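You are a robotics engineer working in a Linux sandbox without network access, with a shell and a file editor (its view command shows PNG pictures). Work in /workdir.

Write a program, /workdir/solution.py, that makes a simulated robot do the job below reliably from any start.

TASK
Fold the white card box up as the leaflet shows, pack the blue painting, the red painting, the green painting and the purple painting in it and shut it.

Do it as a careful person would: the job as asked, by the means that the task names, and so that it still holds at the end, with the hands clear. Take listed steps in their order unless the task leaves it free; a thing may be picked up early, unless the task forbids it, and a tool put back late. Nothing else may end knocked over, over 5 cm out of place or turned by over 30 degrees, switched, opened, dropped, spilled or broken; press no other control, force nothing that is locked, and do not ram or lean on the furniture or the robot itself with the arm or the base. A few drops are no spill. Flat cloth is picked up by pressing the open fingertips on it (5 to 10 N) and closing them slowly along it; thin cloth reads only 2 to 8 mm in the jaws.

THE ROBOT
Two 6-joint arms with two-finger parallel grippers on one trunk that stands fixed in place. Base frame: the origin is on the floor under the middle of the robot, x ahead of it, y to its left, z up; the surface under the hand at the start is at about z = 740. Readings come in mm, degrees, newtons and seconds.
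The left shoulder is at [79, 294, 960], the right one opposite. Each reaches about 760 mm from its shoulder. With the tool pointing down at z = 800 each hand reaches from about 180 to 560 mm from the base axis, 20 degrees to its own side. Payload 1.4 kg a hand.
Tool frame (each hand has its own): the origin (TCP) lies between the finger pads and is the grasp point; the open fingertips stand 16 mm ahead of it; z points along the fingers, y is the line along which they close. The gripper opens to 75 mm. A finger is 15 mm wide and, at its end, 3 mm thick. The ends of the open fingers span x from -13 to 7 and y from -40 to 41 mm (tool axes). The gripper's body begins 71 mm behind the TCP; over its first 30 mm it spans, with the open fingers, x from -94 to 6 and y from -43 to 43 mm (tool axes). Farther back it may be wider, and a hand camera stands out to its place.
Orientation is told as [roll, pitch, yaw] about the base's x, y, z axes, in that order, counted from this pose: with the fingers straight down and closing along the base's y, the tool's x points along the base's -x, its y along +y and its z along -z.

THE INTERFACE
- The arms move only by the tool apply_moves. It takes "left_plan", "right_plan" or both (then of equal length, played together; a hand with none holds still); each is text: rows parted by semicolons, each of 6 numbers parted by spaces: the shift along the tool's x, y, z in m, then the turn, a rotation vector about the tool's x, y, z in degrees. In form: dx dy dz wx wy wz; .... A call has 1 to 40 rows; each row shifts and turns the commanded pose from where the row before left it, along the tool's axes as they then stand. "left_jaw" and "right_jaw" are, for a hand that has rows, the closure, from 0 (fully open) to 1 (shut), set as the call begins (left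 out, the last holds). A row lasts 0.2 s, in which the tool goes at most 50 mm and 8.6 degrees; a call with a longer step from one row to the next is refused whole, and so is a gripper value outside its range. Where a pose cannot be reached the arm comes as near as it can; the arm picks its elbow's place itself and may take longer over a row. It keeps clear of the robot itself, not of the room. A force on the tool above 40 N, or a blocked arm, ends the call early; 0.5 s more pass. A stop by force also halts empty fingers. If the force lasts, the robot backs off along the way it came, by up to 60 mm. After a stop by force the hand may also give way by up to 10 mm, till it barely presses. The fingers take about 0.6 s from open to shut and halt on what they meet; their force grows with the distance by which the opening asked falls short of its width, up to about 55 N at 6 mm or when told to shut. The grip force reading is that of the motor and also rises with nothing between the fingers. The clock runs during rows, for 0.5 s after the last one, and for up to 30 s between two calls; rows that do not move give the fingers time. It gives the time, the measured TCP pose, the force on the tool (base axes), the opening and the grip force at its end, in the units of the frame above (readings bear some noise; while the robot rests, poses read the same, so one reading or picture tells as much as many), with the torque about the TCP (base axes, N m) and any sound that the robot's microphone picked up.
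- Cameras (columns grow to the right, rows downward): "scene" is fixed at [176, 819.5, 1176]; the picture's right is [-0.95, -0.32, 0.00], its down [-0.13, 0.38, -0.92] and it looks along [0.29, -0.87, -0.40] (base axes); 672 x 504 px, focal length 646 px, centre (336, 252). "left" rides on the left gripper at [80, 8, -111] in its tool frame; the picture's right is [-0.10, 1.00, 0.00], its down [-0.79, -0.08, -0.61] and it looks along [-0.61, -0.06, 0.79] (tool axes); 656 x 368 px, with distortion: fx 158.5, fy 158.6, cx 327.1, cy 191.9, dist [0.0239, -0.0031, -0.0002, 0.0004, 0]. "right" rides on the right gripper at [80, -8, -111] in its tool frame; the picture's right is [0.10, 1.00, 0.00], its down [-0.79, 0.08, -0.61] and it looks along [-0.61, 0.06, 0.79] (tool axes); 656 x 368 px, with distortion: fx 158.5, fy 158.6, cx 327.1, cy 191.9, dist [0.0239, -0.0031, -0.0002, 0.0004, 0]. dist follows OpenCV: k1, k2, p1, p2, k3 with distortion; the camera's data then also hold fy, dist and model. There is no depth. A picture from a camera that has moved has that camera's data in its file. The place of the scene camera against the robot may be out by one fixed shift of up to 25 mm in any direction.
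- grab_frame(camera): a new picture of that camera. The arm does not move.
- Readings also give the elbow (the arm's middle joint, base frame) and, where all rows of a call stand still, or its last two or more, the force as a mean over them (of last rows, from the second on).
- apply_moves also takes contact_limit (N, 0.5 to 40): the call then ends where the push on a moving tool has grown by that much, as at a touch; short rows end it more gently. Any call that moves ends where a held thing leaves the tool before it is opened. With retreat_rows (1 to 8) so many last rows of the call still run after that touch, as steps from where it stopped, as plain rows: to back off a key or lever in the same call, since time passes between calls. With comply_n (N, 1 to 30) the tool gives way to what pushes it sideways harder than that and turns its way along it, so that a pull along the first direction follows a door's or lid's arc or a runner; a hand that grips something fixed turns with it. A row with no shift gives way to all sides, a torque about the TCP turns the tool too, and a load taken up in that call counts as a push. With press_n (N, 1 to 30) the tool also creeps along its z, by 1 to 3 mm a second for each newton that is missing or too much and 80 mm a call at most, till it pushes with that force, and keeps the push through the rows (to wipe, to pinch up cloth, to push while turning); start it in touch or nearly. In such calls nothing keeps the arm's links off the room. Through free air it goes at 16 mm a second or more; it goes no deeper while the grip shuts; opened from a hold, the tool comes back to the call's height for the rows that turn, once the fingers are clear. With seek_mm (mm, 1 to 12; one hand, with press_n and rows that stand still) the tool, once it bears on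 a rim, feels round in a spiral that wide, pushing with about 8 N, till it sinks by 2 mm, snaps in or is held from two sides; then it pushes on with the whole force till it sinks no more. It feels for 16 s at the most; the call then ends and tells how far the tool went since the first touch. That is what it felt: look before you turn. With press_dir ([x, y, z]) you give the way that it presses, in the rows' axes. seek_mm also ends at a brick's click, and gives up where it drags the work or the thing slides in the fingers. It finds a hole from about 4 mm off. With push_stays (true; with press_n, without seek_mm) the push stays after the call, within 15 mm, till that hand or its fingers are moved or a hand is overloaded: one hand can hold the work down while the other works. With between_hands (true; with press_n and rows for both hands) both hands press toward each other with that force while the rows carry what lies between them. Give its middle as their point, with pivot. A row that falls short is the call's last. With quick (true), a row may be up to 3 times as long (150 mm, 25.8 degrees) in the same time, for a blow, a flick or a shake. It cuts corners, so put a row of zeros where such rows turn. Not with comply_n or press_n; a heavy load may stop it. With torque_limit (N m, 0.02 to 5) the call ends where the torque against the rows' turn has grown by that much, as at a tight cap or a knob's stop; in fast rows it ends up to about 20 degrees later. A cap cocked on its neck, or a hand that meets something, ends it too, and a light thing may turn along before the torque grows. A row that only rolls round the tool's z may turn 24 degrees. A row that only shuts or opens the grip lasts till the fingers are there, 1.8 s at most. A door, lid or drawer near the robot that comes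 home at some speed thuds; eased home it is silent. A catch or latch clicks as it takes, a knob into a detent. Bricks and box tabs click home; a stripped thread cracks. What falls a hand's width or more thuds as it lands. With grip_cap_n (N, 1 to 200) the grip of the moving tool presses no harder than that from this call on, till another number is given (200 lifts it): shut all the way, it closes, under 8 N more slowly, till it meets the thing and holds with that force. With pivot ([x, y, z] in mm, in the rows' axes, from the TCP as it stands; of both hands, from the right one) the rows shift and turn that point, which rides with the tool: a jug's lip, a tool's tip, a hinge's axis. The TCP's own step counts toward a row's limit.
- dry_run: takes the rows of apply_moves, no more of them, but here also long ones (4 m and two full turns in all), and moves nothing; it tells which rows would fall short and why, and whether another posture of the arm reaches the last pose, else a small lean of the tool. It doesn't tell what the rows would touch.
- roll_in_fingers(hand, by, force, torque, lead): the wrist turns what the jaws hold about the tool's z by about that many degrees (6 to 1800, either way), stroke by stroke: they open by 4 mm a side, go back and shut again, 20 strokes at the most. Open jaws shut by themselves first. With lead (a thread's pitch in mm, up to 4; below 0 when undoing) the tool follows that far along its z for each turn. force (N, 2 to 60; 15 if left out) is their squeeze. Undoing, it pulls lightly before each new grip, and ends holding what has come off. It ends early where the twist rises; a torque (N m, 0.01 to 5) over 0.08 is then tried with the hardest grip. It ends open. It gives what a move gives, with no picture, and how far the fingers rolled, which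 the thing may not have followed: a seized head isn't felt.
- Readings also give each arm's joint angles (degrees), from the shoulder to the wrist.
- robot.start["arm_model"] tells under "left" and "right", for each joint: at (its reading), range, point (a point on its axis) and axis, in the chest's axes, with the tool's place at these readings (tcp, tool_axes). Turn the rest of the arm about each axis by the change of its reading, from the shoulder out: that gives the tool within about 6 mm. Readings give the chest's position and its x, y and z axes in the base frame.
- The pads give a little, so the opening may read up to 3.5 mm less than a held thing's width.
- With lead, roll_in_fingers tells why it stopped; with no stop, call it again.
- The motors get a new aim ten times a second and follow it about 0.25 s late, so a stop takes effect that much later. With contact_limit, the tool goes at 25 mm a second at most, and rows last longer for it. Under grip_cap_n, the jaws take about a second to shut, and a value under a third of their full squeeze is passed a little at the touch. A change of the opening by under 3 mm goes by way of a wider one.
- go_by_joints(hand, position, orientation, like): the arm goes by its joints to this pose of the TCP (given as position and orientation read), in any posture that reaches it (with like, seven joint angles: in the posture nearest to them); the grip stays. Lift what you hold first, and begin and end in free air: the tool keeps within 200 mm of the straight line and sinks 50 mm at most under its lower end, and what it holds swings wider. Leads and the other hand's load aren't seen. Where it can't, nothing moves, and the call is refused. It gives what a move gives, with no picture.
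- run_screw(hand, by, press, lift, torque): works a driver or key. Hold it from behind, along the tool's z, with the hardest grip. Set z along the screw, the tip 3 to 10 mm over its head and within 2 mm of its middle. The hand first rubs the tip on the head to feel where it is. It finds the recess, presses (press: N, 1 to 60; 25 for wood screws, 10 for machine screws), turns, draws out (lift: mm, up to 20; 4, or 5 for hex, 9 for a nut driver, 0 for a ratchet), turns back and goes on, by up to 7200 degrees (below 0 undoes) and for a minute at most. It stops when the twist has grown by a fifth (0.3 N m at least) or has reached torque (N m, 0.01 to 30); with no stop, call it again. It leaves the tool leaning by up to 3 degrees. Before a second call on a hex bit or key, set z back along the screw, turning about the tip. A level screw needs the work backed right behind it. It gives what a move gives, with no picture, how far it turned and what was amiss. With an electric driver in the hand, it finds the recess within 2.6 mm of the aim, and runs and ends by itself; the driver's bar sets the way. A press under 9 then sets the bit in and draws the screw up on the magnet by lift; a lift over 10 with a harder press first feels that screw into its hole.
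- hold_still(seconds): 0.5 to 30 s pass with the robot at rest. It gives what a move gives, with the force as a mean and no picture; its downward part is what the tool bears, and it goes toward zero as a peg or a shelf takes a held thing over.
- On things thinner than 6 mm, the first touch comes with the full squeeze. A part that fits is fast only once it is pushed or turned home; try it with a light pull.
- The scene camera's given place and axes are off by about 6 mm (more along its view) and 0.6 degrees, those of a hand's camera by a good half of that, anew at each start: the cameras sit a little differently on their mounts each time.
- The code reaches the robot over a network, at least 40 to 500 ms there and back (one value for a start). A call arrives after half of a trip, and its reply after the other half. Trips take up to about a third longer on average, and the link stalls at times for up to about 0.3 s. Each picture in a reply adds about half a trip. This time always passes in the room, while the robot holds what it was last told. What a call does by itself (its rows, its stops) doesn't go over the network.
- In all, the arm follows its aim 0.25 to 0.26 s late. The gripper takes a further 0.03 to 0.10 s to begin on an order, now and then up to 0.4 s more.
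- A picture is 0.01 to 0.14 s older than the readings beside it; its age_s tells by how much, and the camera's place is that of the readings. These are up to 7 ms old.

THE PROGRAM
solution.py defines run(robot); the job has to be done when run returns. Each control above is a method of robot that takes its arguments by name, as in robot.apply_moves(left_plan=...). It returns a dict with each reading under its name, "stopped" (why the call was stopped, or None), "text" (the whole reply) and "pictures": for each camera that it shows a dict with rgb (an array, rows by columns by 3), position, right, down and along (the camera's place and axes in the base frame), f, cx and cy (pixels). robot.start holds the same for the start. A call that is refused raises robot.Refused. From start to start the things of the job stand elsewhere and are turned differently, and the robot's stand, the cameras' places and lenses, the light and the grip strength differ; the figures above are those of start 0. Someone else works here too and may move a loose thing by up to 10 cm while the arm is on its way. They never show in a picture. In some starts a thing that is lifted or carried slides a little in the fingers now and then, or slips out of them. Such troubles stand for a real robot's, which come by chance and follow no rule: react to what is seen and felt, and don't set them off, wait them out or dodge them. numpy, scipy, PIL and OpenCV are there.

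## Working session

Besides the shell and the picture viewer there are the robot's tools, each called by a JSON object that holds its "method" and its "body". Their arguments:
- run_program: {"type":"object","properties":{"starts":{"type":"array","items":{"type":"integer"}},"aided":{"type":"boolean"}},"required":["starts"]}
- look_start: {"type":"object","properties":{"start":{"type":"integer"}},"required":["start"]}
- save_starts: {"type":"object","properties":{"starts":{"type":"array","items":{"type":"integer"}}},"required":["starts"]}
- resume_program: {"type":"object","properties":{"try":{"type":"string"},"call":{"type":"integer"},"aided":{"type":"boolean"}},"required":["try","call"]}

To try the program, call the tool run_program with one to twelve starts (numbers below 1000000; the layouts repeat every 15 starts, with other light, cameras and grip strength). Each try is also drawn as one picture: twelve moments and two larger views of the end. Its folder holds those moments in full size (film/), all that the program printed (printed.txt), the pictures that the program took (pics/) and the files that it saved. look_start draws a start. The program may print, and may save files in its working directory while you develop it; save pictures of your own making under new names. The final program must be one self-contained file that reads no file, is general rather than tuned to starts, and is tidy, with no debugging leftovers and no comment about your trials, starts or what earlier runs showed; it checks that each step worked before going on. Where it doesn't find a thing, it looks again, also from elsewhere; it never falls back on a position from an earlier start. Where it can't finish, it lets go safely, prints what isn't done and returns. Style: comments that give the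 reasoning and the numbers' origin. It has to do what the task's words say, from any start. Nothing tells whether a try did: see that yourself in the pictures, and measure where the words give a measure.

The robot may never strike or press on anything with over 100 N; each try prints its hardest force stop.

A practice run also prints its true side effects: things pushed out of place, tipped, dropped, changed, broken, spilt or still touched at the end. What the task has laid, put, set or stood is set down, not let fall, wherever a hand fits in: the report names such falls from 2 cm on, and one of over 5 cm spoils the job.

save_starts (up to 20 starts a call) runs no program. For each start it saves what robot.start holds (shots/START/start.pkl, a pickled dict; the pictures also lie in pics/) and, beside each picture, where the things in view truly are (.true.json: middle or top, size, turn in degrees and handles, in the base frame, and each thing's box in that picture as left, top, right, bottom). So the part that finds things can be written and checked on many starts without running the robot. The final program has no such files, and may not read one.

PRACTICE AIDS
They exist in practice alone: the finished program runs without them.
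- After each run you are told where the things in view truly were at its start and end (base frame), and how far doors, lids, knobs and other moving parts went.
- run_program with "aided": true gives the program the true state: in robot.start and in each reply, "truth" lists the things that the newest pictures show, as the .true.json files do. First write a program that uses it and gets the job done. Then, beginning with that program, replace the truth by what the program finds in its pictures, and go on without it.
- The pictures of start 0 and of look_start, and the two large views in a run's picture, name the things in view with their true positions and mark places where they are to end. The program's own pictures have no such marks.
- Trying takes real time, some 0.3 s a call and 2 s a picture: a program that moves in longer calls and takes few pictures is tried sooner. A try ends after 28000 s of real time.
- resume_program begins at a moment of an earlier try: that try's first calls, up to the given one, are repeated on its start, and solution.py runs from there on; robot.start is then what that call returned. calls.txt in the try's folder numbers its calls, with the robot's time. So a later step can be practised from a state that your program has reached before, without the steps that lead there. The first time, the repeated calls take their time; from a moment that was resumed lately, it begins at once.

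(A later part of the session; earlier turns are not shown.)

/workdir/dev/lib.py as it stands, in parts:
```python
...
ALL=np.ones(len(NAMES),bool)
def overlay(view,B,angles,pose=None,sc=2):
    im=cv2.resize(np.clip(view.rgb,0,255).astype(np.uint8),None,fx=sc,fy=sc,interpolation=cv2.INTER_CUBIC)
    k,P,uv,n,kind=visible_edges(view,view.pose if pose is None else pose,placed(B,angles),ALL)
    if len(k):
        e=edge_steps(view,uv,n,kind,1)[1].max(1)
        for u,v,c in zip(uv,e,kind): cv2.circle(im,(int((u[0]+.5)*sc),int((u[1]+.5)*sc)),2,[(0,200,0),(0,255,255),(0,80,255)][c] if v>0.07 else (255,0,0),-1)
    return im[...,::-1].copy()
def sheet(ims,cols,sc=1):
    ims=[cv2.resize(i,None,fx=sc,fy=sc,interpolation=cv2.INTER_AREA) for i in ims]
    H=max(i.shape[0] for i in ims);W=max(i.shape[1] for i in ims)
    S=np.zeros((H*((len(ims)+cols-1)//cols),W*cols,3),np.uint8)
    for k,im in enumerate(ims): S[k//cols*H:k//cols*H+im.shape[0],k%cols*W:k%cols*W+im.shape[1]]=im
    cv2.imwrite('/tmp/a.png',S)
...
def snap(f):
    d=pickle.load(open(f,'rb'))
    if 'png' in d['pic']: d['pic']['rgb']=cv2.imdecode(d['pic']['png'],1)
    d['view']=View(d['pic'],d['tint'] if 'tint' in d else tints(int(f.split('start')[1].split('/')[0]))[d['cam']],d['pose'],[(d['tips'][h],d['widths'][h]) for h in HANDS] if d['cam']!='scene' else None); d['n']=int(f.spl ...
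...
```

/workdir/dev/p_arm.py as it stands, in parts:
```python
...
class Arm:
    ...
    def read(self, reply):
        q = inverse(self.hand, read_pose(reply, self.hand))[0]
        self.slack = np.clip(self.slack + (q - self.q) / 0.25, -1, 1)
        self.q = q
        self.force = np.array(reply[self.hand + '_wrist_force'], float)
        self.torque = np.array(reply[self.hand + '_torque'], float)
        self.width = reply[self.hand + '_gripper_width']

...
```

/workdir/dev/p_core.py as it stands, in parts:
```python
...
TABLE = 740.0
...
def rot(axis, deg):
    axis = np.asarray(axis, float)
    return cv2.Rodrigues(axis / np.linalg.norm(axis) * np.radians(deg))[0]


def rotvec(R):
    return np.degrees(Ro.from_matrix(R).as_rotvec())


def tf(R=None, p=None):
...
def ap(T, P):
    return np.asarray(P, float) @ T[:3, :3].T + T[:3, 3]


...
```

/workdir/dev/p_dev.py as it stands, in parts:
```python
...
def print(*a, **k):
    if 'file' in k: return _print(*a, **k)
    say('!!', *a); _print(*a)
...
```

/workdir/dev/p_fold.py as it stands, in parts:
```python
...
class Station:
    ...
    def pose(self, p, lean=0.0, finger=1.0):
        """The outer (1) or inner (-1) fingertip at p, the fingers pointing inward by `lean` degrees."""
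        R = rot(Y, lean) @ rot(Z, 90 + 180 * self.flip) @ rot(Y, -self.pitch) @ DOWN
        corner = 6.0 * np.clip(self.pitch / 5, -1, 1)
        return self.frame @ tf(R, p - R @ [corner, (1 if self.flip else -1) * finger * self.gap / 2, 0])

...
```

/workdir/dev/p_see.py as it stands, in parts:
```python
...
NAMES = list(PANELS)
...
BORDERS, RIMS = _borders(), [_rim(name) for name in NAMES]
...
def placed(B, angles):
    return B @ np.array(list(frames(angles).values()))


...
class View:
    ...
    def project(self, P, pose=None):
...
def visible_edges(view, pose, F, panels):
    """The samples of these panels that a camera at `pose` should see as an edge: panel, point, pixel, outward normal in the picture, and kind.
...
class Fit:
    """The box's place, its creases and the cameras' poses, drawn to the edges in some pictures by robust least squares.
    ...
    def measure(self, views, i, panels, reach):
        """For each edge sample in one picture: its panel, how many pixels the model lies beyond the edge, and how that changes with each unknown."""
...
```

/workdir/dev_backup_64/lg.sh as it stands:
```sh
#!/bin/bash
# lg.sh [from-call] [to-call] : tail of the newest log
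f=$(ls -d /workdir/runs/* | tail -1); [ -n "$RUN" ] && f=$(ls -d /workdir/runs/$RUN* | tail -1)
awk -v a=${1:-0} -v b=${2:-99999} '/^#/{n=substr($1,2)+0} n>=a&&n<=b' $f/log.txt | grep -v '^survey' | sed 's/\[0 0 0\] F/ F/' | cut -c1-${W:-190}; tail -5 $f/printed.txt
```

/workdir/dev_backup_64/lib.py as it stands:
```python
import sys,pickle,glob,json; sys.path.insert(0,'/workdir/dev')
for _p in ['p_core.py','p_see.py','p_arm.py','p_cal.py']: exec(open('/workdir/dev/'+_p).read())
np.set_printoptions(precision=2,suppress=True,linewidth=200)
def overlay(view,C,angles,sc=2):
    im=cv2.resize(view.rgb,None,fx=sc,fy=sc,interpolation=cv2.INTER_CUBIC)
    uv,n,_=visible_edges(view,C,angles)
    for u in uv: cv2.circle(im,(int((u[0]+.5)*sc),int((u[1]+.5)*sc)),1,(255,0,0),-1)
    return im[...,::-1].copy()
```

```bash
cd /workdir/dev; cat lg.sh sum.sh ov.py; W=200 ./lg.sh 70 10 600 720 | head -90
```

```text
#!/bin/bash
# lg.sh RUN START [from] [to] [regex]
f=$(ls -d /workdir/runs/$(printf %03d $1)_start$2 | tail -1)
awk -v a=${3:-0} -v b=${4:-99999} '/^#/{n=substr($1,2)+0} /^== #/{n=substr($2,2)+0} n>=a&&n<=b' $f/log.txt | grep -E "${5:-.}" | sed 's/ e\[0 0 0\]//g' | cut -c1-${W:-170}
#!/bin/bash
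# sum.sh RUN: one line of skills for each start
for d in /workdir/runs/$(printf %03d $1)_start*; do echo -n "${d##*_}: "; awk '/^== DONE/{printf "|"; next} /^== #/{t=$5; sub(/shift_painting/,"sp",t); sub(/carry:.*/,"c",t); sub(/crack:/,"k:",t); sub(/fold:/,"f:",t); sub(/tuck:/,"t:",t); sub(/recover/,"R"$2,t); printf "%s ",t} /MOVED/{printf "MV "} /^HALT/{printf "HALT "} /^!! (Not|The box)/{printf "%s ",substr($0,1,30)} /^END/{printf "%s %s",$2,$3} /^Traceback/{printf "EXC "}' $d/log.txt; echo; done
# ov.py cols scale RUN START call...  : overlays with the program's own estimate refitted
from lib import *
cols,sc,run,st=int(sys.argv[1]),float(sys.argv[2]),int(sys.argv[3]),int(sys.argv[4]); ims=[]
for c in sys.argv[5:]:
    d=snap('/workdir/runs/%03d_start%d/snap_%03d.pkl'%(run,st,int(c)))
    if d['B'] is None: ims.append(cv2.resize(np.clip(d['view'].rgb,0,255).astype(np.uint8)[...,::-1],None,fx=2,fy=2)); continue
    fit=track([d['view']],d['B'],d['est'],d['unsure'],d['hidden'])
    im=overlay(d['view'],fit.B,fit.angles,fit.cameras[0]); cv2.putText(im,'%s %.2f'%(c,fit.share),(8,30),0,1,(0,255,255),2); ims.append(im)
sheet(ims,cols,sc)
#600 PAINT purple 0.87 [424 -42 759] -2 err [-5.5 3.7] -1
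#602 LOOK 124 0.43 d1.1 0.9s move 1.5 err [-1.3 4.6] 0.6 front=80(89) flap=59(51)
#603 shift_painti l[-90 -14 199] e[2 -3 -2] F[-3 -4 -1] w75 r[101 -25 201] e[0 1 0] F[-2 2 0] w75 
#605 LOOK 333 0.62 d1.1 1.1s move 1.0 err [-2.1 5.4] 0.5 front=81(89) flap=59(51)
== DONE pack #605
== #605 t1312 cpu87 carry:400,-40,0
#606 carry:400,-4 r[93 7 73] e[0 2 1] F[-1 0 1] w36 l[-383 -143 181] e[-2 0 1] F[1 1 1] w75 
#608 LOOK 254 0.63 d0.9 1.1s move 8.8 err [-10.4 5.7] 0.7 front=79(89) flap=60(51)
 MOVED
== #608 t1319 cpu88 carry:400,-40,0
#609 carry:400,-4 r[96 7 71] e[1 1 -1] F[-1 -1 1] w36 l[-385 -134 181] e[-1 0 1] F[0 1 0] w75 
#611 LOOK 269 0.66 d1.0 1.1s move 2.9 err [-7.8 5.8] 0.8 front=75(89) flap?=60(51)
#612 carry:400,-4 r[95 3 21] e[1 1 0] F[0 0 2] w36 
#613 carry:400,-4 r[94 3 21] e[0 0 -1] F[-1 1 2] w3 box(424 -13 744 y-92 t1)
#614 carry:400,-4 r[28 79 25] e[1 2 -2] F[2 -3 -1] w3 box(412 -46 747 y0 t1) blue(377 -47 757 y-90 t1) red(446 -41 756 y-90 t1) green(375 -38 773 y91 t1) purple(446 -39 772 y-90 t1)
#615 carry:400,-4 r[92 6 21] e[0 0 -2] F[-1 -1 0] w29 back=34 box(412 -46 741 y0 t0) blue(377 -47 751 y-90 t0) red(446 -41 751 y-90 t0) green(375 -38 767 y91 t0) purple(445 -39 767 y-90 t0)
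#616 carry:400,-4 r[93 -13 63] e[-1 -1 -4] F[-1 -1 -1] w29 
#618 LOOK 229 0.59 d0.9 1.0s move 3.5 err [-7. 5.3] 0.3 front=74(89) flap=59(51)
#619 carry:400,-4 l[-10 89 194] e[-2 -3 -5] F[1 0 0] w75 r[-29 -101 197] e[0 -1 -1] F[2 0 1] w75 
#621 LOOK 272 0.48 d1.1 1.2s move 4.5 err [-8.7 6.1] -0.4 front=73(89) flap?=58(51)
#622 carry:400,-4 l[-109 423 181] e[0 2 1] F[2 0 1] w75 
#623 carry:400,-4 r[58 -108 200] e[0 1 1] F[-2 -1 -1] w75 
#624 carry:400,-4 l[53 114 197] e[-3 -1 -2] F[-2 2 -1] w75 
#626 LOOK 262 0.55 d1.1 1.1s move 4.9 err [-7.8 8.4] 0.3 front=71(89) flap=57(51)
#627 carry:400,-4 l[-108 422 180] e[0 1 1] F[1 -1 0] w75 
#628 carry:400,-4 r[-71 -130 197] e[0 0 -1] F[3 1 0] w75 
#629 carry:400,-4 l[-70 131 197] e[-1 -1 -1] F[1 0 1] w75 
#631 LOOK 369 0.57 d1.3 1.1s move 1.1 err [-10.6 4.8] 0.2 front=75(89)
!! Trying again, as the box is not to be seen.
== #631 t1380 cpu95 recover
#632 recover l[-71 131 197] e[-1 0 -1] F[-1 1 0] w75 r[-72 -130 196] e[-1 0 -2] F[1 1 1] w75 
#633 recover l[-70 131 197] e[-1 0 -1] F[-1 0 0] w75 r[-72 -130 196] e[-1 0 -1] F[0 0 1] w75 
#635 LOOK 332 0.53 d1.3 1.1s move 3.1 err [-10.9 6.8] 0.2 front?=73(89)
#636 recover l[-11 91 197] e[-2 1 -2] F[1 -1 0] w75 r[-32 -101 198] F[1 1 0] w75 
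#638 LOOK 299 0.53 d1.1 1.1s move 4.0 err [-8.9 6.3] -0.3 front=73(89) flap=60(51)
#639 recover l[-110 423 179] e[-2 2 0] F[2 0 0] w75 
#640 recover r[59 -109 199] F[-3 -1 -1] w75 
#641 recover l[52 114 196] e[-5 -1 -2] F[-2 1 -1] w75 
#643 LOOK 310 0.64 d1.1 1.1s move 5.3 err [-8.4 9. ] 0.2 front=83(89)
== #645 t1405 cpu99 shut
#646 shut l[-3 287 86] e[-3 2 -2] F[-1 -1 1] w55 r[0 -99 79] e[-1 1 -1] F[-1 -1 1] w0 
#648 LOOK 197 0.61 d0.9 0.9s move 3.4 err [-7.8 6.4] 0.5
#649 shut l[-2 167 42] e[-2 1 -5] F[3 1 -2] w55 r[-1 -73 19] e[0 0 -3] F[0 0 0] w0 
#650 shut l[-4 126 58] e[-4 2 -6] F[1 0 -1] w55 r[-2 -71 19] e[-1 0 -2] F[0 0 0] w0 back=52 lid=29 box(411 -43 741 y0 t0)
#651 shut l[-2 89 64] e[-1 1 -5] F[0 2 -1] w55 r[-2 -69 19] e[-1 1 -2] F[-1 -2 0] w0 back=74 lid=37 box(413 -41 742 y-1 t0) blue(378 -42 751 y-91 t0) green(376 -33 767 y90 t0)
#652 shut l[-1 58 54] e[-1 1 -6] F[-2 2 1] w55 r[-2 -68 19] e[-1 2 -2] F[-1 -2 0] w0 heelL=90 back=91 lid=49
#653 shut l[-2 54 50] e[-2 1 -1] F[-1 3 3] w55 r[-2 -68 20] e[-1 2 -2] F[-1 -2 0] w0 lid=58 purple(447 -34 767 y-91 t0)
#654 shut l[-2 53 35] e[-1 2 -5] F[-1 1 3] w55 r[-2 -68 20] e[0 1 -2] F[-1 -3 -1] w0 lid=78
#655 shut l[-2 53 33] e[-2 1 1] F[-2 3 8] w55 r[-2 -69 20] e[0 0 -2] F[0 -2 -1] w0 lid=81
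#656 shut l[-1 53 31] e[1 3 -2] F[1 -2 7] w55 r[-2 -76 18] e[-1 0 -4] F[0 0 0] w0 lid=85 flap=40
#657 shut r[0 -102 29] e[1 2 0] F[-2 0 -1] w0 
#658 shut r[0 -86 30] e[1 0 0] F[-1 -2 1] w0 l[-1 53 29] e[0 -1 -1] F[0 0 8] w55 flap=38
#659 shut r[0 -84 29] e[1 -2 -1] F[-2 -4 1] w0 l[-2 53 29] e[-2 -2 0] F[0 3 5] w55 flap=43
#660 shut r[0 -77 34] e[1 1 -3] F[0 -3 -2] w0 l[-3 54 32] e[-1 1 0] F[1 3 4] w55 back=87 flap=56
#661 shut r[0 -69 45] e[1 3 -3] F[-1 -3 -2] w0 l[-3 56 35] e[-2 0 3] F[1 3 4] w55 heelR=89 heelL=89 back=85 lid=79 flap=71
#662 shut r[1 -60 47] e[2 3 -3] F[2 -2 -1] w0 l[-3 56 36] e[-2 0 3] F[1 2 3] w56 lid=77 flap=87
#663 shut r[1 -50 48] e[2 5 -2] F[2 -2 -2] w0 l[-3 57 37] e[-2 0 3] F[1 2 4] w56 lid=75 flap=104
#664 shut r[1 -45 49] e[2 8 -1] F[3 -2 -2] w0 l[-3 56 37] e[-2 -1 3] F[-1 5 5] w56 flap=112
#665 shut r[1 -48 46] e[2 7 -4] F[1 -2 -3] w0 l[-2 55 37] e[-2 -1 5] F[-1 4 9] w55 back=87 lid=74 flap=109
#666 shut r[1 -51 45] e[1 5 -5] F[1 -2 -4] w0 l[-2 53 34] e[-1 -1 3] F[-1 5 10] w55 heelR=90 heelL=90 back=91 lid=77
#667 shut r[1 -54 44] e[1 3 -6] F[-1 -3 0] w0 l[-2 53 32] e[-1 0 2] F[0 5 12] w55 lid=82 flap=104
#668 shut r[-2 -116 80] e[-1 1 0] F[2 1 0] w0 l[0 56 26] e[2 4 -4] F[1 2 12] w55 back=88 lid=95 flap=84
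#669 shut l[-1 56 26] e[-1 2 -3] F[-1 3 12] w55 
#670 shut l[-5 105 130] e[-4 0 -4] F[-1 0 0] w55 
#672 LOOK 258 0.75 d0.8 2.6s move 4.4 err [-8.8 -0.6] 0.7 front=83(89) back=80(87) lid=95(96)
== #672 t1466 cpu103 shut
#673 shut l[0 289 88] e[0 2 0] F[-2 -1 0] w55 r[-1 -99 78] e[-1 0 -2] F[-2 0 1] w0 sideL=90
#675 LOOK 237 0.63 d0.9 1.4s move 6.8 err [-7.7 5.1] 1.1 front=76(89)
 MOVED
== DONE close #675
!! The box is folded, packed and shut.
#676 shut l[-120 416 179] e[-4 0 -1] F[2 1 0] w75 r[-118 -342 180] e[-2 1 0] F[1 0 0] w75 
END t1480 cpu105 {'earR': 90, 'sideR': 88, 'earL': 90, 'front': 89, 'top': 81, 'sideL': 90, 'inner': 98, 'heelR': 90, 'heelL': 90, 'back': 87, 'lid': 96, 'wingL': 96, 'wingR': 95, 'flap': 84}
```

```bash
cd /workdir/dev; cat mock.py; cat t_shows.py; ls /workdir/runs/070_start10 | head -30; ls /workdir/runs/070_start10 | tail -20; nproc; df -h /workdir | tail -1
```

```text
# offline: runs solution.py against a robot that lands exactly on its aim, with perfect eyes; prints the least clearances
import os,sys,pickle,glob,json,time,numpy as np
st=int(sys.argv[1]); os.makedirs('/tmp/mock%d'%st,exist_ok=True); os.chdir('/tmp/mock%d'%st)
G={'__name__':'sol'}; exec(compile(open('/workdir/solution.py').read(),'solution.py','exec'),G); globals().update({k:v for k,v in G.items() if k not in ('__name__',)})
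T={t['name']:t for f in glob.glob('/workdir/shots/%d/pics/*.true.json'%st) for t in json.load(open(f))['things']}
off=[float(v) for v in sys.argv[3:6]] or [0,0,0]
tp=lambda n: slid(flat_pose(*T[n]['centre'][:2],T[n]['yaw']),off if n[0]=='w' else [0,0,0])
class M:
    Refused=RuntimeError
    start=pickle.load(open('/workdir/shots/%d/start.pkl'%st,'rb')); w={'left':75,'right':75}; t=0
    def rep(s):
        rig=DEV['job'].rig; r={'time_s':s.t,'text':'time_s click','stopped':None,'pictures':s.start['pictures']}
        for h in HANDS:
            P=forward(h,rig[h].aim)[0]
            r[h+'_position']=P[:3,3]-TIP*P[:3,2]; r[h+'_orientation']=Ro.from_matrix(P[:3,:3]@DOWN).as_euler('xyz',degrees=True)
            r[h+'_wrist_force']=-rig[h].push[:3]; r[h+'_torque']=[0,0,0]; r[h+'_gripper_width']=max(s.w[h],46*DEV['tag'].startswith('shift'),10*DEV['tag'].startswith('roll'))
        return r
    def apply_moves(s,**k):
        s.t+=0.5+0.2*max(len(k.get(h+'_plan','').split(';')) for h in HANDS)
        for h in s.w:
            if h+'_jaw' in k: s.w[h]=75*(1-k[h+'_jaw'])
        return s.rep()
    def grab_frame(s,camera): return s.rep()
    def go_by_joints(s,**k): return s.rep()
DEV['mock']=True
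def look(job): job.unsure=[]; return True
Bench.look=look
def fake_survey(rig,B):
    for hand, postures in (('left', SURVEY), ('right', SURVEY), ('left', SURVEY[:1])):
        s, middle = SIGN[hand], ap(B, [0, 10, 0]); R = rot(Z, np.degrees(np.arctan2(*(middle - arm_base(hand))[1::-1])))
        rig.fly({other(hand): PARK[other(hand)]})
        for ahead, aside, height, turn, pitch, roll in postures: rig.fly({hand: rig.reachable(hand, tf(R, middle) @ tool([ahead, s * aside, height], s * turn, pitch, s * roll), PARK[other(hand)])})
def cal(job):
    DEV['tag']='cal'; job.B=tp('white card box'); fake_survey(job.rig,job.B); job.paintings={c:tp(c+' painting') for c in HUES}
Job.calibrate=cal
def sight(job,hand,colour,P,within): job.paintings[colour]=P; return P
Folder.sight=sight
if len(sys.argv)>2 and sys.argv[2]!='-': DEV['until']=sys.argv[2]
t=time.time(); G['run'](M())
bad=[(k,v) for k,v in DEV.get('min',{}).items() if os.environ.get('ALL') or v[0]<12 or v[1]<12 or v[2]<10 or v[3]<2 or v[4]<0]
print=_print
print('start',st,'sim %.0f cpu %.0f'%(DEV['t'],time.time()-t),'; '.join('%s h%.0f t%.0f tr%.0f j%.0f r%.0f'%(k,*v) for k,v in bad))
from lib import *
import re
# replays the looks of a run offline: per unsure crease hits/samples/spread and error
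run=int(sys.argv[1]); pat=sys.argv[2]
for D in sorted(glob.glob('/workdir/runs/%03d_*'%run)):
    for m in re.finditer(r'#(\d+) LOOK.* (%s)'%pat,open(D+'/log.txt').read()):
        c=int(m.group(1)); 
        try: ds=[snap(D+'/snap_%03d.pkl'%k) for k in (c-1,c)]
        except Exception as e: continue
        d=ds[1]
        if not d['unsure']: continue
        fit=track([x['view'] for x in ds],d['B'],d['est'],d['unsure'],d['hidden'])
        for g in d['unsure']:
            for n in g:
                h,s=(sum(cs[p] for p in NAMES if n in lineage(p)) for cs in (fit.hits,fit.samples))
                print(D[-7:],c,n,'%d/%d sp%.1f est %.0f true %.0f'%(h,s,fit.spread[n],fit.angles[n],d['ang'].get(n,-99)),'' if fit.shows(n) else '??')
calls.txt
film
film.png
log.txt
pics
printed.txt
snap_001.pkl
snap_002.pkl
snap_005.pkl
snap_007.pkl
snap_009.pkl
snap_011.pkl
snap_013.pkl
snap_015.pkl
snap_017.pkl
snap_020.pkl
snap_022.pkl
snap_024.pkl
snap_026.pkl
snap_028.pkl
snap_030.pkl
snap_032.pkl
snap_035.pkl
snap_036.pkl
snap_037.pkl
snap_038.pkl
snap_039.pkl
snap_041.pkl
snap_051.pkl
snap_053.pkl
snap_625.pkl
snap_626.pkl
snap_630.pkl
snap_631.pkl
snap_634.pkl
snap_635.pkl
snap_637.pkl
snap_638.pkl
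snap_642.pkl
snap_643.pkl
snap_644.pkl
snap_645.pkl
snap_647.pkl
snap_648.pkl
snap_671.pkl
snap_672.pkl
snap_674.pkl
snap_675.pkl
solution.py
st
2
/dev/vda        252G  4.9G   77G   7% /
```

```bash
cd /workdir/dev; cat lib.py | head -80; python3 ov.py 2 0.75 70 10 620 621 671 672
```

```text
import sys,pickle,glob,json,time,os; sys.path.insert(0,'/workdir/dev')
for _p in ['p_core.py','p_see.py','p_arm.py','p_cal.py']+['p_paint.py']*os.path.exists('/workdir/dev/p_paint.py'): exec(compile(open('/workdir/dev/'+_p).read(),_p,'exec'))
np.set_printoptions(precision=1,suppress=True,linewidth=200)
ALL=np.ones(len(NAMES),bool)
def overlay(view,B,angles,pose=None,sc=2):
    im=cv2.resize(np.clip(view.rgb,0,255).astype(np.uint8),None,fx=sc,fy=sc,interpolation=cv2.INTER_CUBIC)
    k,P,uv,n,kind=visible_edges(view,view.pose if pose is None else pose,placed(B,angles),ALL)
    if len(k):
        e=edge_steps(view,uv,n,kind,1)[1].max(1)
        for u,v,c in zip(uv,e,kind): cv2.circle(im,(int((u[0]+.5)*sc),int((u[1]+.5)*sc)),2,[(0,200,0),(0,255,255),(0,80,255)][c] if v>0.07 else (255,0,0),-1)
    return im[...,::-1].copy()
def sheet(ims,cols,sc=1):
    ims=[cv2.resize(i,None,fx=sc,fy=sc,interpolation=cv2.INTER_AREA) for i in ims]
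    H=max(i.shape[0] for i in ims);W=max(i.shape[1] for i in ims)
    S=np.zeros((H*((len(ims)+cols-1)//cols),W*cols,3),np.uint8)
    for k,im in enumerate(ims): S[k//cols*H:k//cols*H+im.shape[0],k%cols*W:k%cols*W+im.shape[1]]=im
    cv2.imwrite('/tmp/a.png',S)
_T={}
def tints(start):
    if start not in _T: _T[start]={c:View(p).tint for c,p in pickle.load(open('/workdir/shots/%d/start.pkl'%start,'rb'))['pictures'].items()}
    return _T[start]
def snap(f):
    d=pickle.load(open(f,'rb'))
    if 'png' in d['pic']: d['pic']['rgb']=cv2.imdecode(d['pic']['png'],1)
    d['view']=View(d['pic'],d['tint'] if 'tint' in d else tints(int(f.split('start')[1].split('/')[0]))[d['cam']],d['pose'],[(d['tips'][h],d['widths'][h]) for h in HANDS] if d['cam']!='scene' else None); d['n']=int(f.split('snap_')[1][:-4]); return d
def groups(run):
    out=[];last=-9
    for f in sorted(glob.glob('/workdir/runs/%03d_*/snap_*.pkl'%run),key=lambda f:int(f.split('snap_')[1][:-4])):
        n=int(f.split('snap_')[1][:-4])
        if n!=last+1: out.append([])
        out[-1].append(f); last=n
    return out
```

View /tmp/a.png

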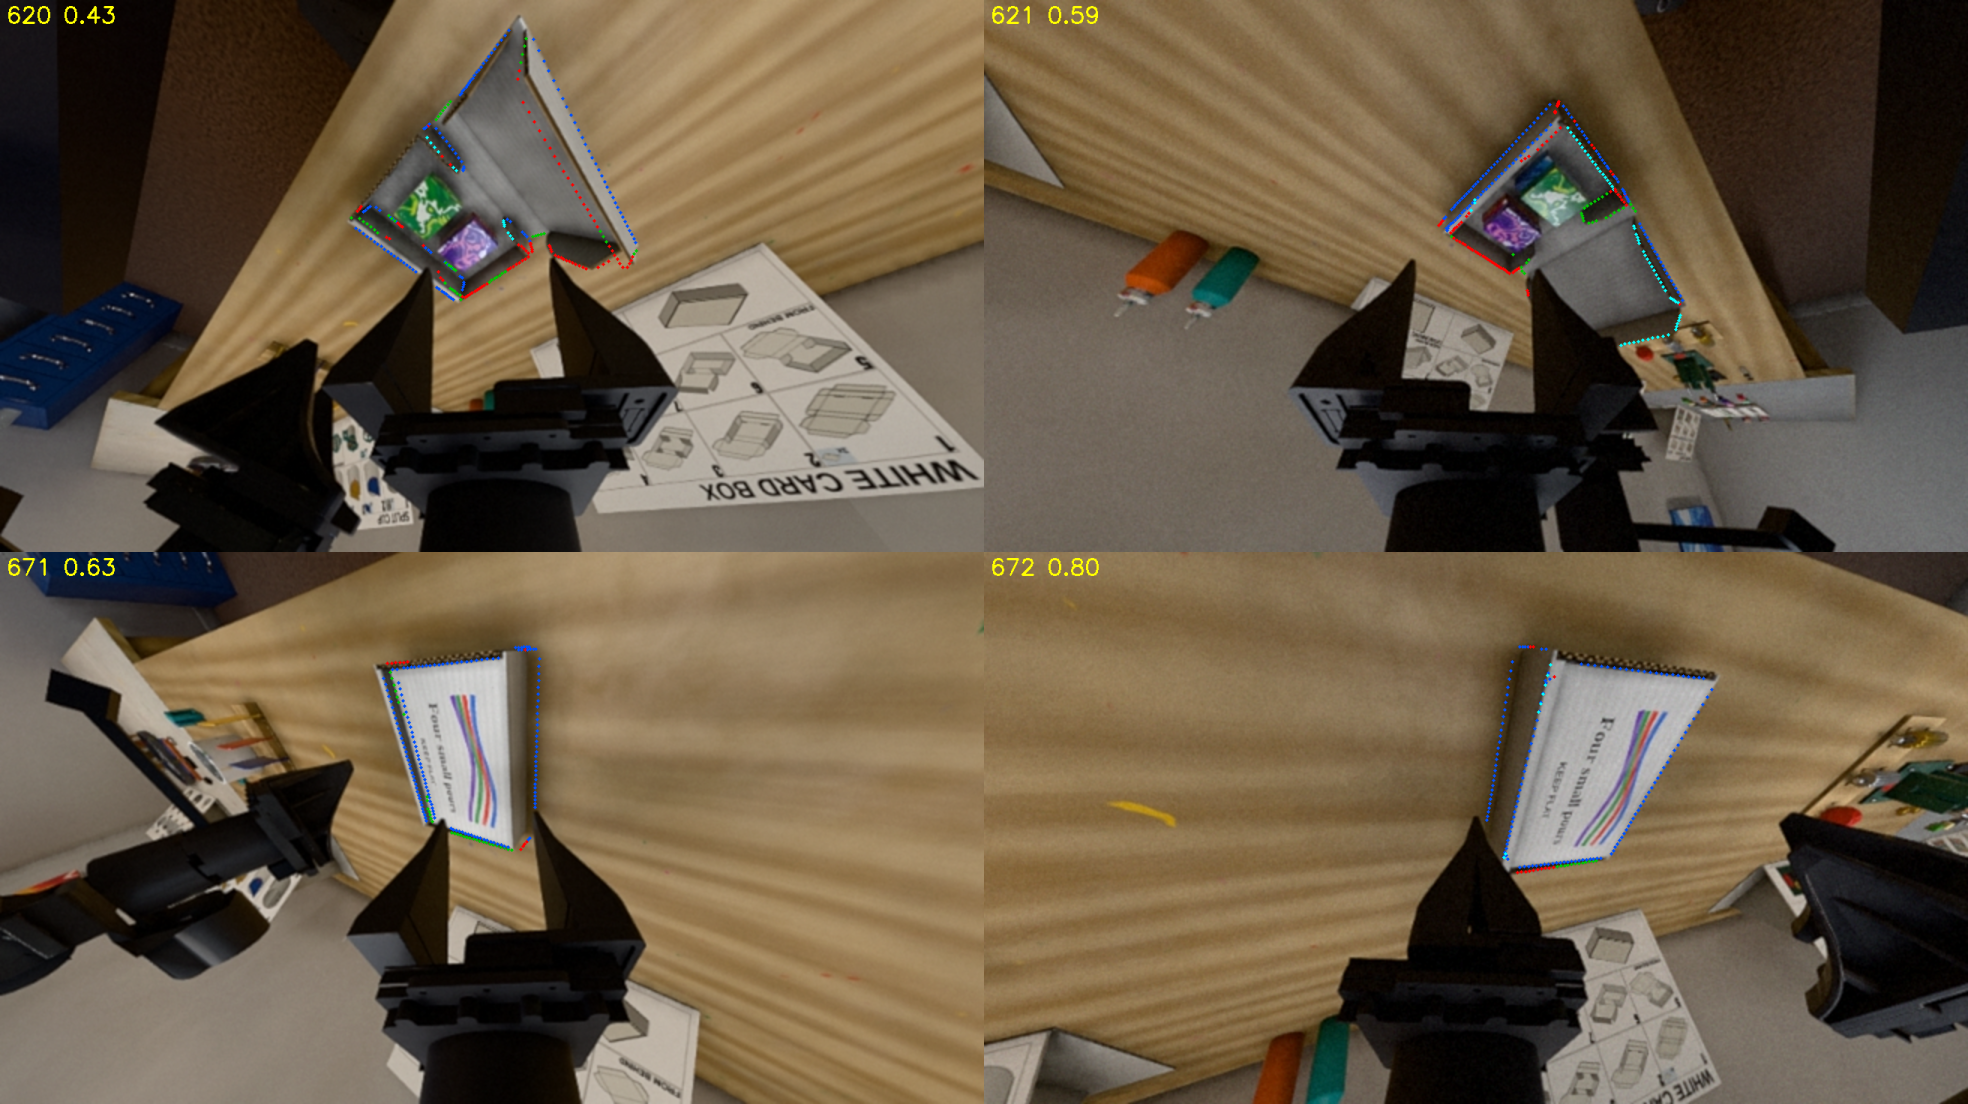

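```bash
cd /workdir/dev; cat > t_late.py <<'EOF'
from lib import *
import re
# late looks: fit with true angles, camera free; per panel hit share and mean signed miss
stats={}
for D in sorted(glob.glob('/workdir/runs/070_*')):
    log=open(D+'/log.txt').read()
    m=re.search(r'== DONE crease_back #(\d+)',log)
    if not m: continue
    cs=[int(c) for c in re.findall(r'#(\d+) LOOK',log) if int(c)>int(m.group(1))]
    out=[]
    for c in cs[::3]:
        for k in (c-1,c):
            try: d=snap(D+'/snap_%03d.pkl'%k)
            except Exception: continue
            b=d['truth']['white card box']; B=tf(rot(Z,b['yaw']),[*b['centre'][:2],TABLE])
            if d['ang']['lid']>60: continue
            f0=Fit([d['view']],d['B'],d['ang'],{},box=(8,3),camera=(0.25,0.8),reaches=(10,8,6,4,2,2))
            f=Fit([d['view']],d['B'],d['ang'],{},box=(8,3),camera=(1.5,5),reaches=(10,8,6,4,2,2))
            if f.found<60: continue
            out.append('%.2f/%.2f dz%.1f'%(f0.share,f.share,f.cameras[0][2,3]-d['view'].pose[2,3]))
            kk,miss,J=f0.measure([d['view']],0,ALL,3)
            kind=visible_edges(d['view'],f0.cameras[0],placed(f0.B,f0.angles),ALL)[4]
            for a,mm,kd in zip(kk,miss,kind): stats.setdefault((NAMES[a],kd),[]).append(mm)
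    print(D[-7:],' | '.join(out))
for key in sorted(stats):
    v=np.array(stats[key]); ok=np.isfinite(v)
    if len(v)>60: print(key,len(v),'found %.2f hit %.2f med %.2f'%(ok.mean(),(np.abs(v[ok])<1).sum()/len(v),np.median(v[ok])))
EOF
python3 t_late.py
```

```text
start10 0.77/0.73 dz1.0 | 0.77/0.75 dz-0.5 | 0.68/0.77 dz-1.2 | 0.63/0.70 dz3.3 | 0.84/0.86 dz1.8 | 0.41/0.61 dz8.1 | 0.49/0.47 dz-3.7 | 0.57/0.69 dz6.8 | 0.55/0.59 dz6.6 | 0.69/0.70 dz1.3 | 0.61/0.58 dz3.0 | 0.59/0.69 dz5.9 | 0.67/0.75 dz11.0
start11 0.67/0.76 dz2.9 | 0.75/0.71 dz9.8 | 0.64/0.74 dz5.2 | 0.72/0.72 dz4.9 | 0.24/0.32 dz-1.7 | 0.27/0.32 dz3.7
start12 0.93/0.91 dz1.5 | 0.73/0.74 dz8.4 | 0.55/0.54 dz-0.6 | 0.67/0.76 dz5.5 | 0.71/0.72 dz-1.1 | 0.75/0.76 dz6.4
start14 0.89/0.88 dz3.1 | 0.74/0.51 dz4.3 | 0.51/0.52 dz-1.8 | 0.62/0.70 dz6.5 | 0.51/0.54 dz-0.5 | 0.66/0.69 dz6.4 | 0.70/0.75 dz5.6
_start4 0.74/0.53 dz3.7 | 0.62/0.67 dz3.9 | 0.67/0.69 dz4.6
_start5 0.78/0.71 dz12.8 | 0.83/0.91 dz0.5 | 0.81/0.84 dz-1.2 | 0.60/0.70 dz7.6 | 0.82/0.93 dz-0.7 | 0.76/0.73 dz6.5 | 0.81/0.87 dz3.8 | 0.54/0.60 dz3.3
_start8 0.64/0.63 dz2.2 | 0.73/0.75 dz10.2 | 0.44/0.47 dz0.1 | 0.67/0.75 dz4.5 | 0.47/0.52 dz-0.2 | 0.85/0.90 dz1.7 | 0.67/0.78 dz7.1 | 0.72/0.72 dz1.3 | 0.69/0.70 dz4.3 | 0.87/0.91 dz-2.5 | 0.60/0.71 dz10.0
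('back', np.int64(0)) 164 found 0.76 hit 0.71 med -0.24
('back', np.int64(2)) 256 found 1.00 hit 0.62 med 0.24
('flap', np.int64(0)) 508 found 0.63 hit 0.48 med -0.02
('flap', np.int64(1)) 334 found 0.75 hit 0.53 med 0.20
('flap', np.int64(2)) 311 found 0.86 hit 0.61 med 0.28
('front', np.int64(1)) 156 found 0.86 hit 0.54 med -0.01
('front', np.int64(2)) 1519 found 0.98 hit 0.40 med 1.50
('heelL', np.int64(0)) 518 found 0.85 hit 0.58 med -0.11
('heelL', np.int64(2)) 85 found 0.94 hit 0.36 med 0.06
('heelR', np.int64(0)) 413 found 0.75 hit 0.43 med -0.45
('heelR', np.int64(2)) 115 found 0.99 hit 0.34 med 0.78
('inner', np.int64(2)) 1370 found 0.93 hit 0.77 med 0.04
('lid', np.int64(2)) 68 found 1.00 hit 0.99 med 0.01
('sideL', np.int64(0)) 699 found 0.96 hit 0.90 med 0.06
('sideL', np.int64(1)) 161 found 0.88 hit 0.60 med 0.08
('sideL', np.int64(2)) 200 found 1.00 hit 0.70 med 0.18
('sideR', np.int64(0)) 511 found 0.72 hit 0.63 med 0.25
('sideR', np.int64(1)) 264 found 0.92 hit 0.73 med 0.07
('sideR', np.int64(2)) 361 found 1.00 hit 0.81 med 0.07
('top', np.int64(2)) 185 found 1.00 hit 0.93 med 0.07
('wingL', np.int64(0)) 415 found 0.94 hit 0.83 med -0.08
('wingL', np.int64(1)) 154 found 0.82 hit 0.70 med 0.11
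('wingL', np.int64(2)) 422 found 0.95 hit 0.72 med 0.23
('wingR', np.int64(0)) 228 found 0.64 hit 0.41 med 0.37
('wingR', np.int64(1)) 99 found 1.00 hit 0.79 med -0.14
('wingR', np.int64(2)) 330 found 0.95 hit 0.60 med 0.28
```

```bash
cd /workdir/dev; cat > t_dz.py <<'EOF'
from lib import *
import re
rows=[]
for D in sorted(glob.glob('/workdir/runs/070_*')):
    log=open(D+'/log.txt').read()
    cs=[int(c) for c in re.findall(r'#(\d+) LOOK',log)]
    for c in cs[::2]:
        for k in (c-1,c):
            try: d=snap(D+'/snap_%03d.pkl'%k)
            except Exception: continue
            f=Fit([d['view']],d['B'],d['ang'],{},box=(8,3),camera=(1.5,5),reaches=(10,8,6,4,2,2))
            if f.found<130 or f.share<0.65: continue
            a=d['ang']; stage=0 if a['front']<80 else 1 if a['back']<20 else 2
            rows.append((stage,d['view'].pose[2,3]-TABLE,f.cameras[0][2,3]-d['view'].pose[2,3],np.linalg.norm(rotvec(f.cameras[0][:3,:3]@d['view'].pose[:3,:3].T)),f.share))
rows=np.array(rows)
for s in (0,1,2):
    for lo,hi in ((0,190),(190,230),(230,270),(270,400)):
        r=rows[(rows[:,0]==s)&(rows[:,1]>=lo)&(rows[:,1]<hi)]
        if len(r): print(s,lo,hi,len(r),'dz %.1f +- %.1f rot %.2f share %.2f'%(r[:,2].mean(),r[:,2].std(),r[:,3].mean(),r[:,4].mean()))
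EOF
time python3 t_dz.py
```

```text
0 0 190 160 dz 0.5 +- 1.2 rot 0.34 share 0.86
0 190 230 138 dz 0.6 +- 1.6 rot 0.40 share 0.89
0 230 270 52 dz 0.5 +- 0.9 rot 0.34 share 0.87
0 270 400 54 dz 0.2 +- 1.4 rot 0.44 share 0.88
1 0 190 32 dz 0.7 +- 1.4 rot 0.36 share 0.76
1 190 230 16 dz 2.0 +- 1.3 rot 0.61 share 0.76
1 230 270 1 dz 1.1 +- 0.0 rot 0.35 share 0.83
1 270 400 17 dz 0.2 +- 1.2 rot 0.60 share 0.80
2 0 190 12 dz 4.5 +- 3.1 rot 0.96 share 0.74
2 190 230 9 dz 5.6 +- 4.3 rot 1.51 share 0.76
2 230 270 4 dz 1.6 +- 1.1 rot 0.47 share 0.75
2 270 400 22 dz 3.7 +- 3.8 rot 0.64 share 0.77
real	0m40.953s
user	0m39.887s
sys	0m1.100s
```

```bash
cd /workdir/dev; python3 - <<'EOF'
from lib import *
d=snap('/workdir/runs/070_start10/snap_620.pkl')
for k,t in d['truth'].items():
    if 'painting' in k or k in('lid','lid flap','front wall','white card box','back wall','right side','right lid wing'): print(k,{a:b for a,b in t.items() if a not in('name',)})
ims=[]
for st,c in ((10,620),(10,648),(12,600),(5,560)):
    fs=sorted(glob.glob('/workdir/runs/070_start%d/snap_*.pkl'%st)); f=min(fs,key=lambda f:abs(int(f[-7:-4])-c))
    d=snap(f); f=Fit([d['view']],d['B'],d['ang'],{},box=(8,3),camera=(0.1,0.3),skip=['back','front'],reaches=(10,8,6,4,2,2))
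    P=np.vstack([ap(T,r) for T,r in zip(placed(f.B,d['ang']),RIMS)]); uv=d['view'].project(P)
    im=overlay(d['view'],f.B,d['ang'],f.cameras[0],sc=4); lo=np.maximum(uv.min(0)*4-30,0).astype(int); hi=(uv.max(0)*4+30).astype(int)
    im=im[lo[1]:hi[1],lo[0]:hi[0]]; s=min(900/im.shape[1],800/im.shape[0]); ims.append(cv2.resize(im,None,fx=s,fy=s))
sheet(ims,2,1)
EOF
```

```text
white card box {'centre': [412.0, -46.0, 741.0], 'size': [183.0, 138.0, 3.0], 'yaw': 0.0, 'tilt': 0, 'foot_top_z': [740.0, 743.0]}
blue painting {'centre': [377.0, -47.0, 751.0], 'size': [70.0, 50.0, 16.0], 'yaw': -90.0, 'tilt': 0, 'foot_top_z': [743.0, 759.0]}
red painting {'centre': [446.0, -41.0, 751.0], 'size': [70.0, 50.0, 16.0], 'yaw': -90.0, 'tilt': 0, 'foot_top_z': [743.0, 759.0]}
green painting {'centre': [375.0, -38.0, 767.0], 'size': [70.0, 50.0, 16.0], 'yaw': 91.0, 'tilt': 0, 'foot_top_z': [759.0, 775.0]}
purple painting {'centre': [445.0, -39.0, 767.0], 'size': [70.0, 50.0, 16.0], 'yaw': -90.0, 'tilt': 0, 'foot_top_z': [759.0, 775.0]}
right side {'centre': [504.0, -46.0, 763.0], 'moves': 'turns', 'axis': [-0.01, -1.0, 0.0], 'pivot': [503.0, -46.0, 741.0], 'now': 88.4, 'shut_open': [90.0, 0.0]}
front wall {'centre': [411.0, -115.0, 763.0], 'moves': 'turns', 'axis': [-1.0, 0.01, 0.0], 'pivot': [411.0, -115.0, 741.0], 'now': 89.4, 'shut_open': [90.0, 0.0]}
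back wall {'centre': [412.0, 42.0, 753.0], 'moves': 'turns', 'axis': [1.0, -0.01, 0.0], 'pivot': [412.0, 23.0, 741.0], 'now': 33.5, 'shut_open': [90.0, 0.0]}
lid {'centre': [412.0, 93.0, 820.0], 'moves': 'turns', 'axis': [1.0, -0.01, 0.0], 'pivot': [412.0, 59.0, 765.0], 'now': 25.0, 'shut_open': [90.0, 0.0]}
right lid wing {'centre': [498.0, 80.0, 831.0], 'handles': [[497.0, 76.0, 845.0]], 'moves': 'turns', 'axis': [0.0, -0.52, -0.85], 'pivot': [499.0, 92.0, 820.0], 'now': 94.7, 'shut_open': [90.0, 0.0]}
lid flap {'centre': [412.0, 121.0, 891.0], 'handles': [[412.0, 117.0, 900.0]], 'moves': 'turns', 'axis': [1.0, -0.01, 0.0], 'pivot': [413.0, 126.0, 874.0], 'now': 50.9, 'shut_open': [90.0, 0.0]}
```

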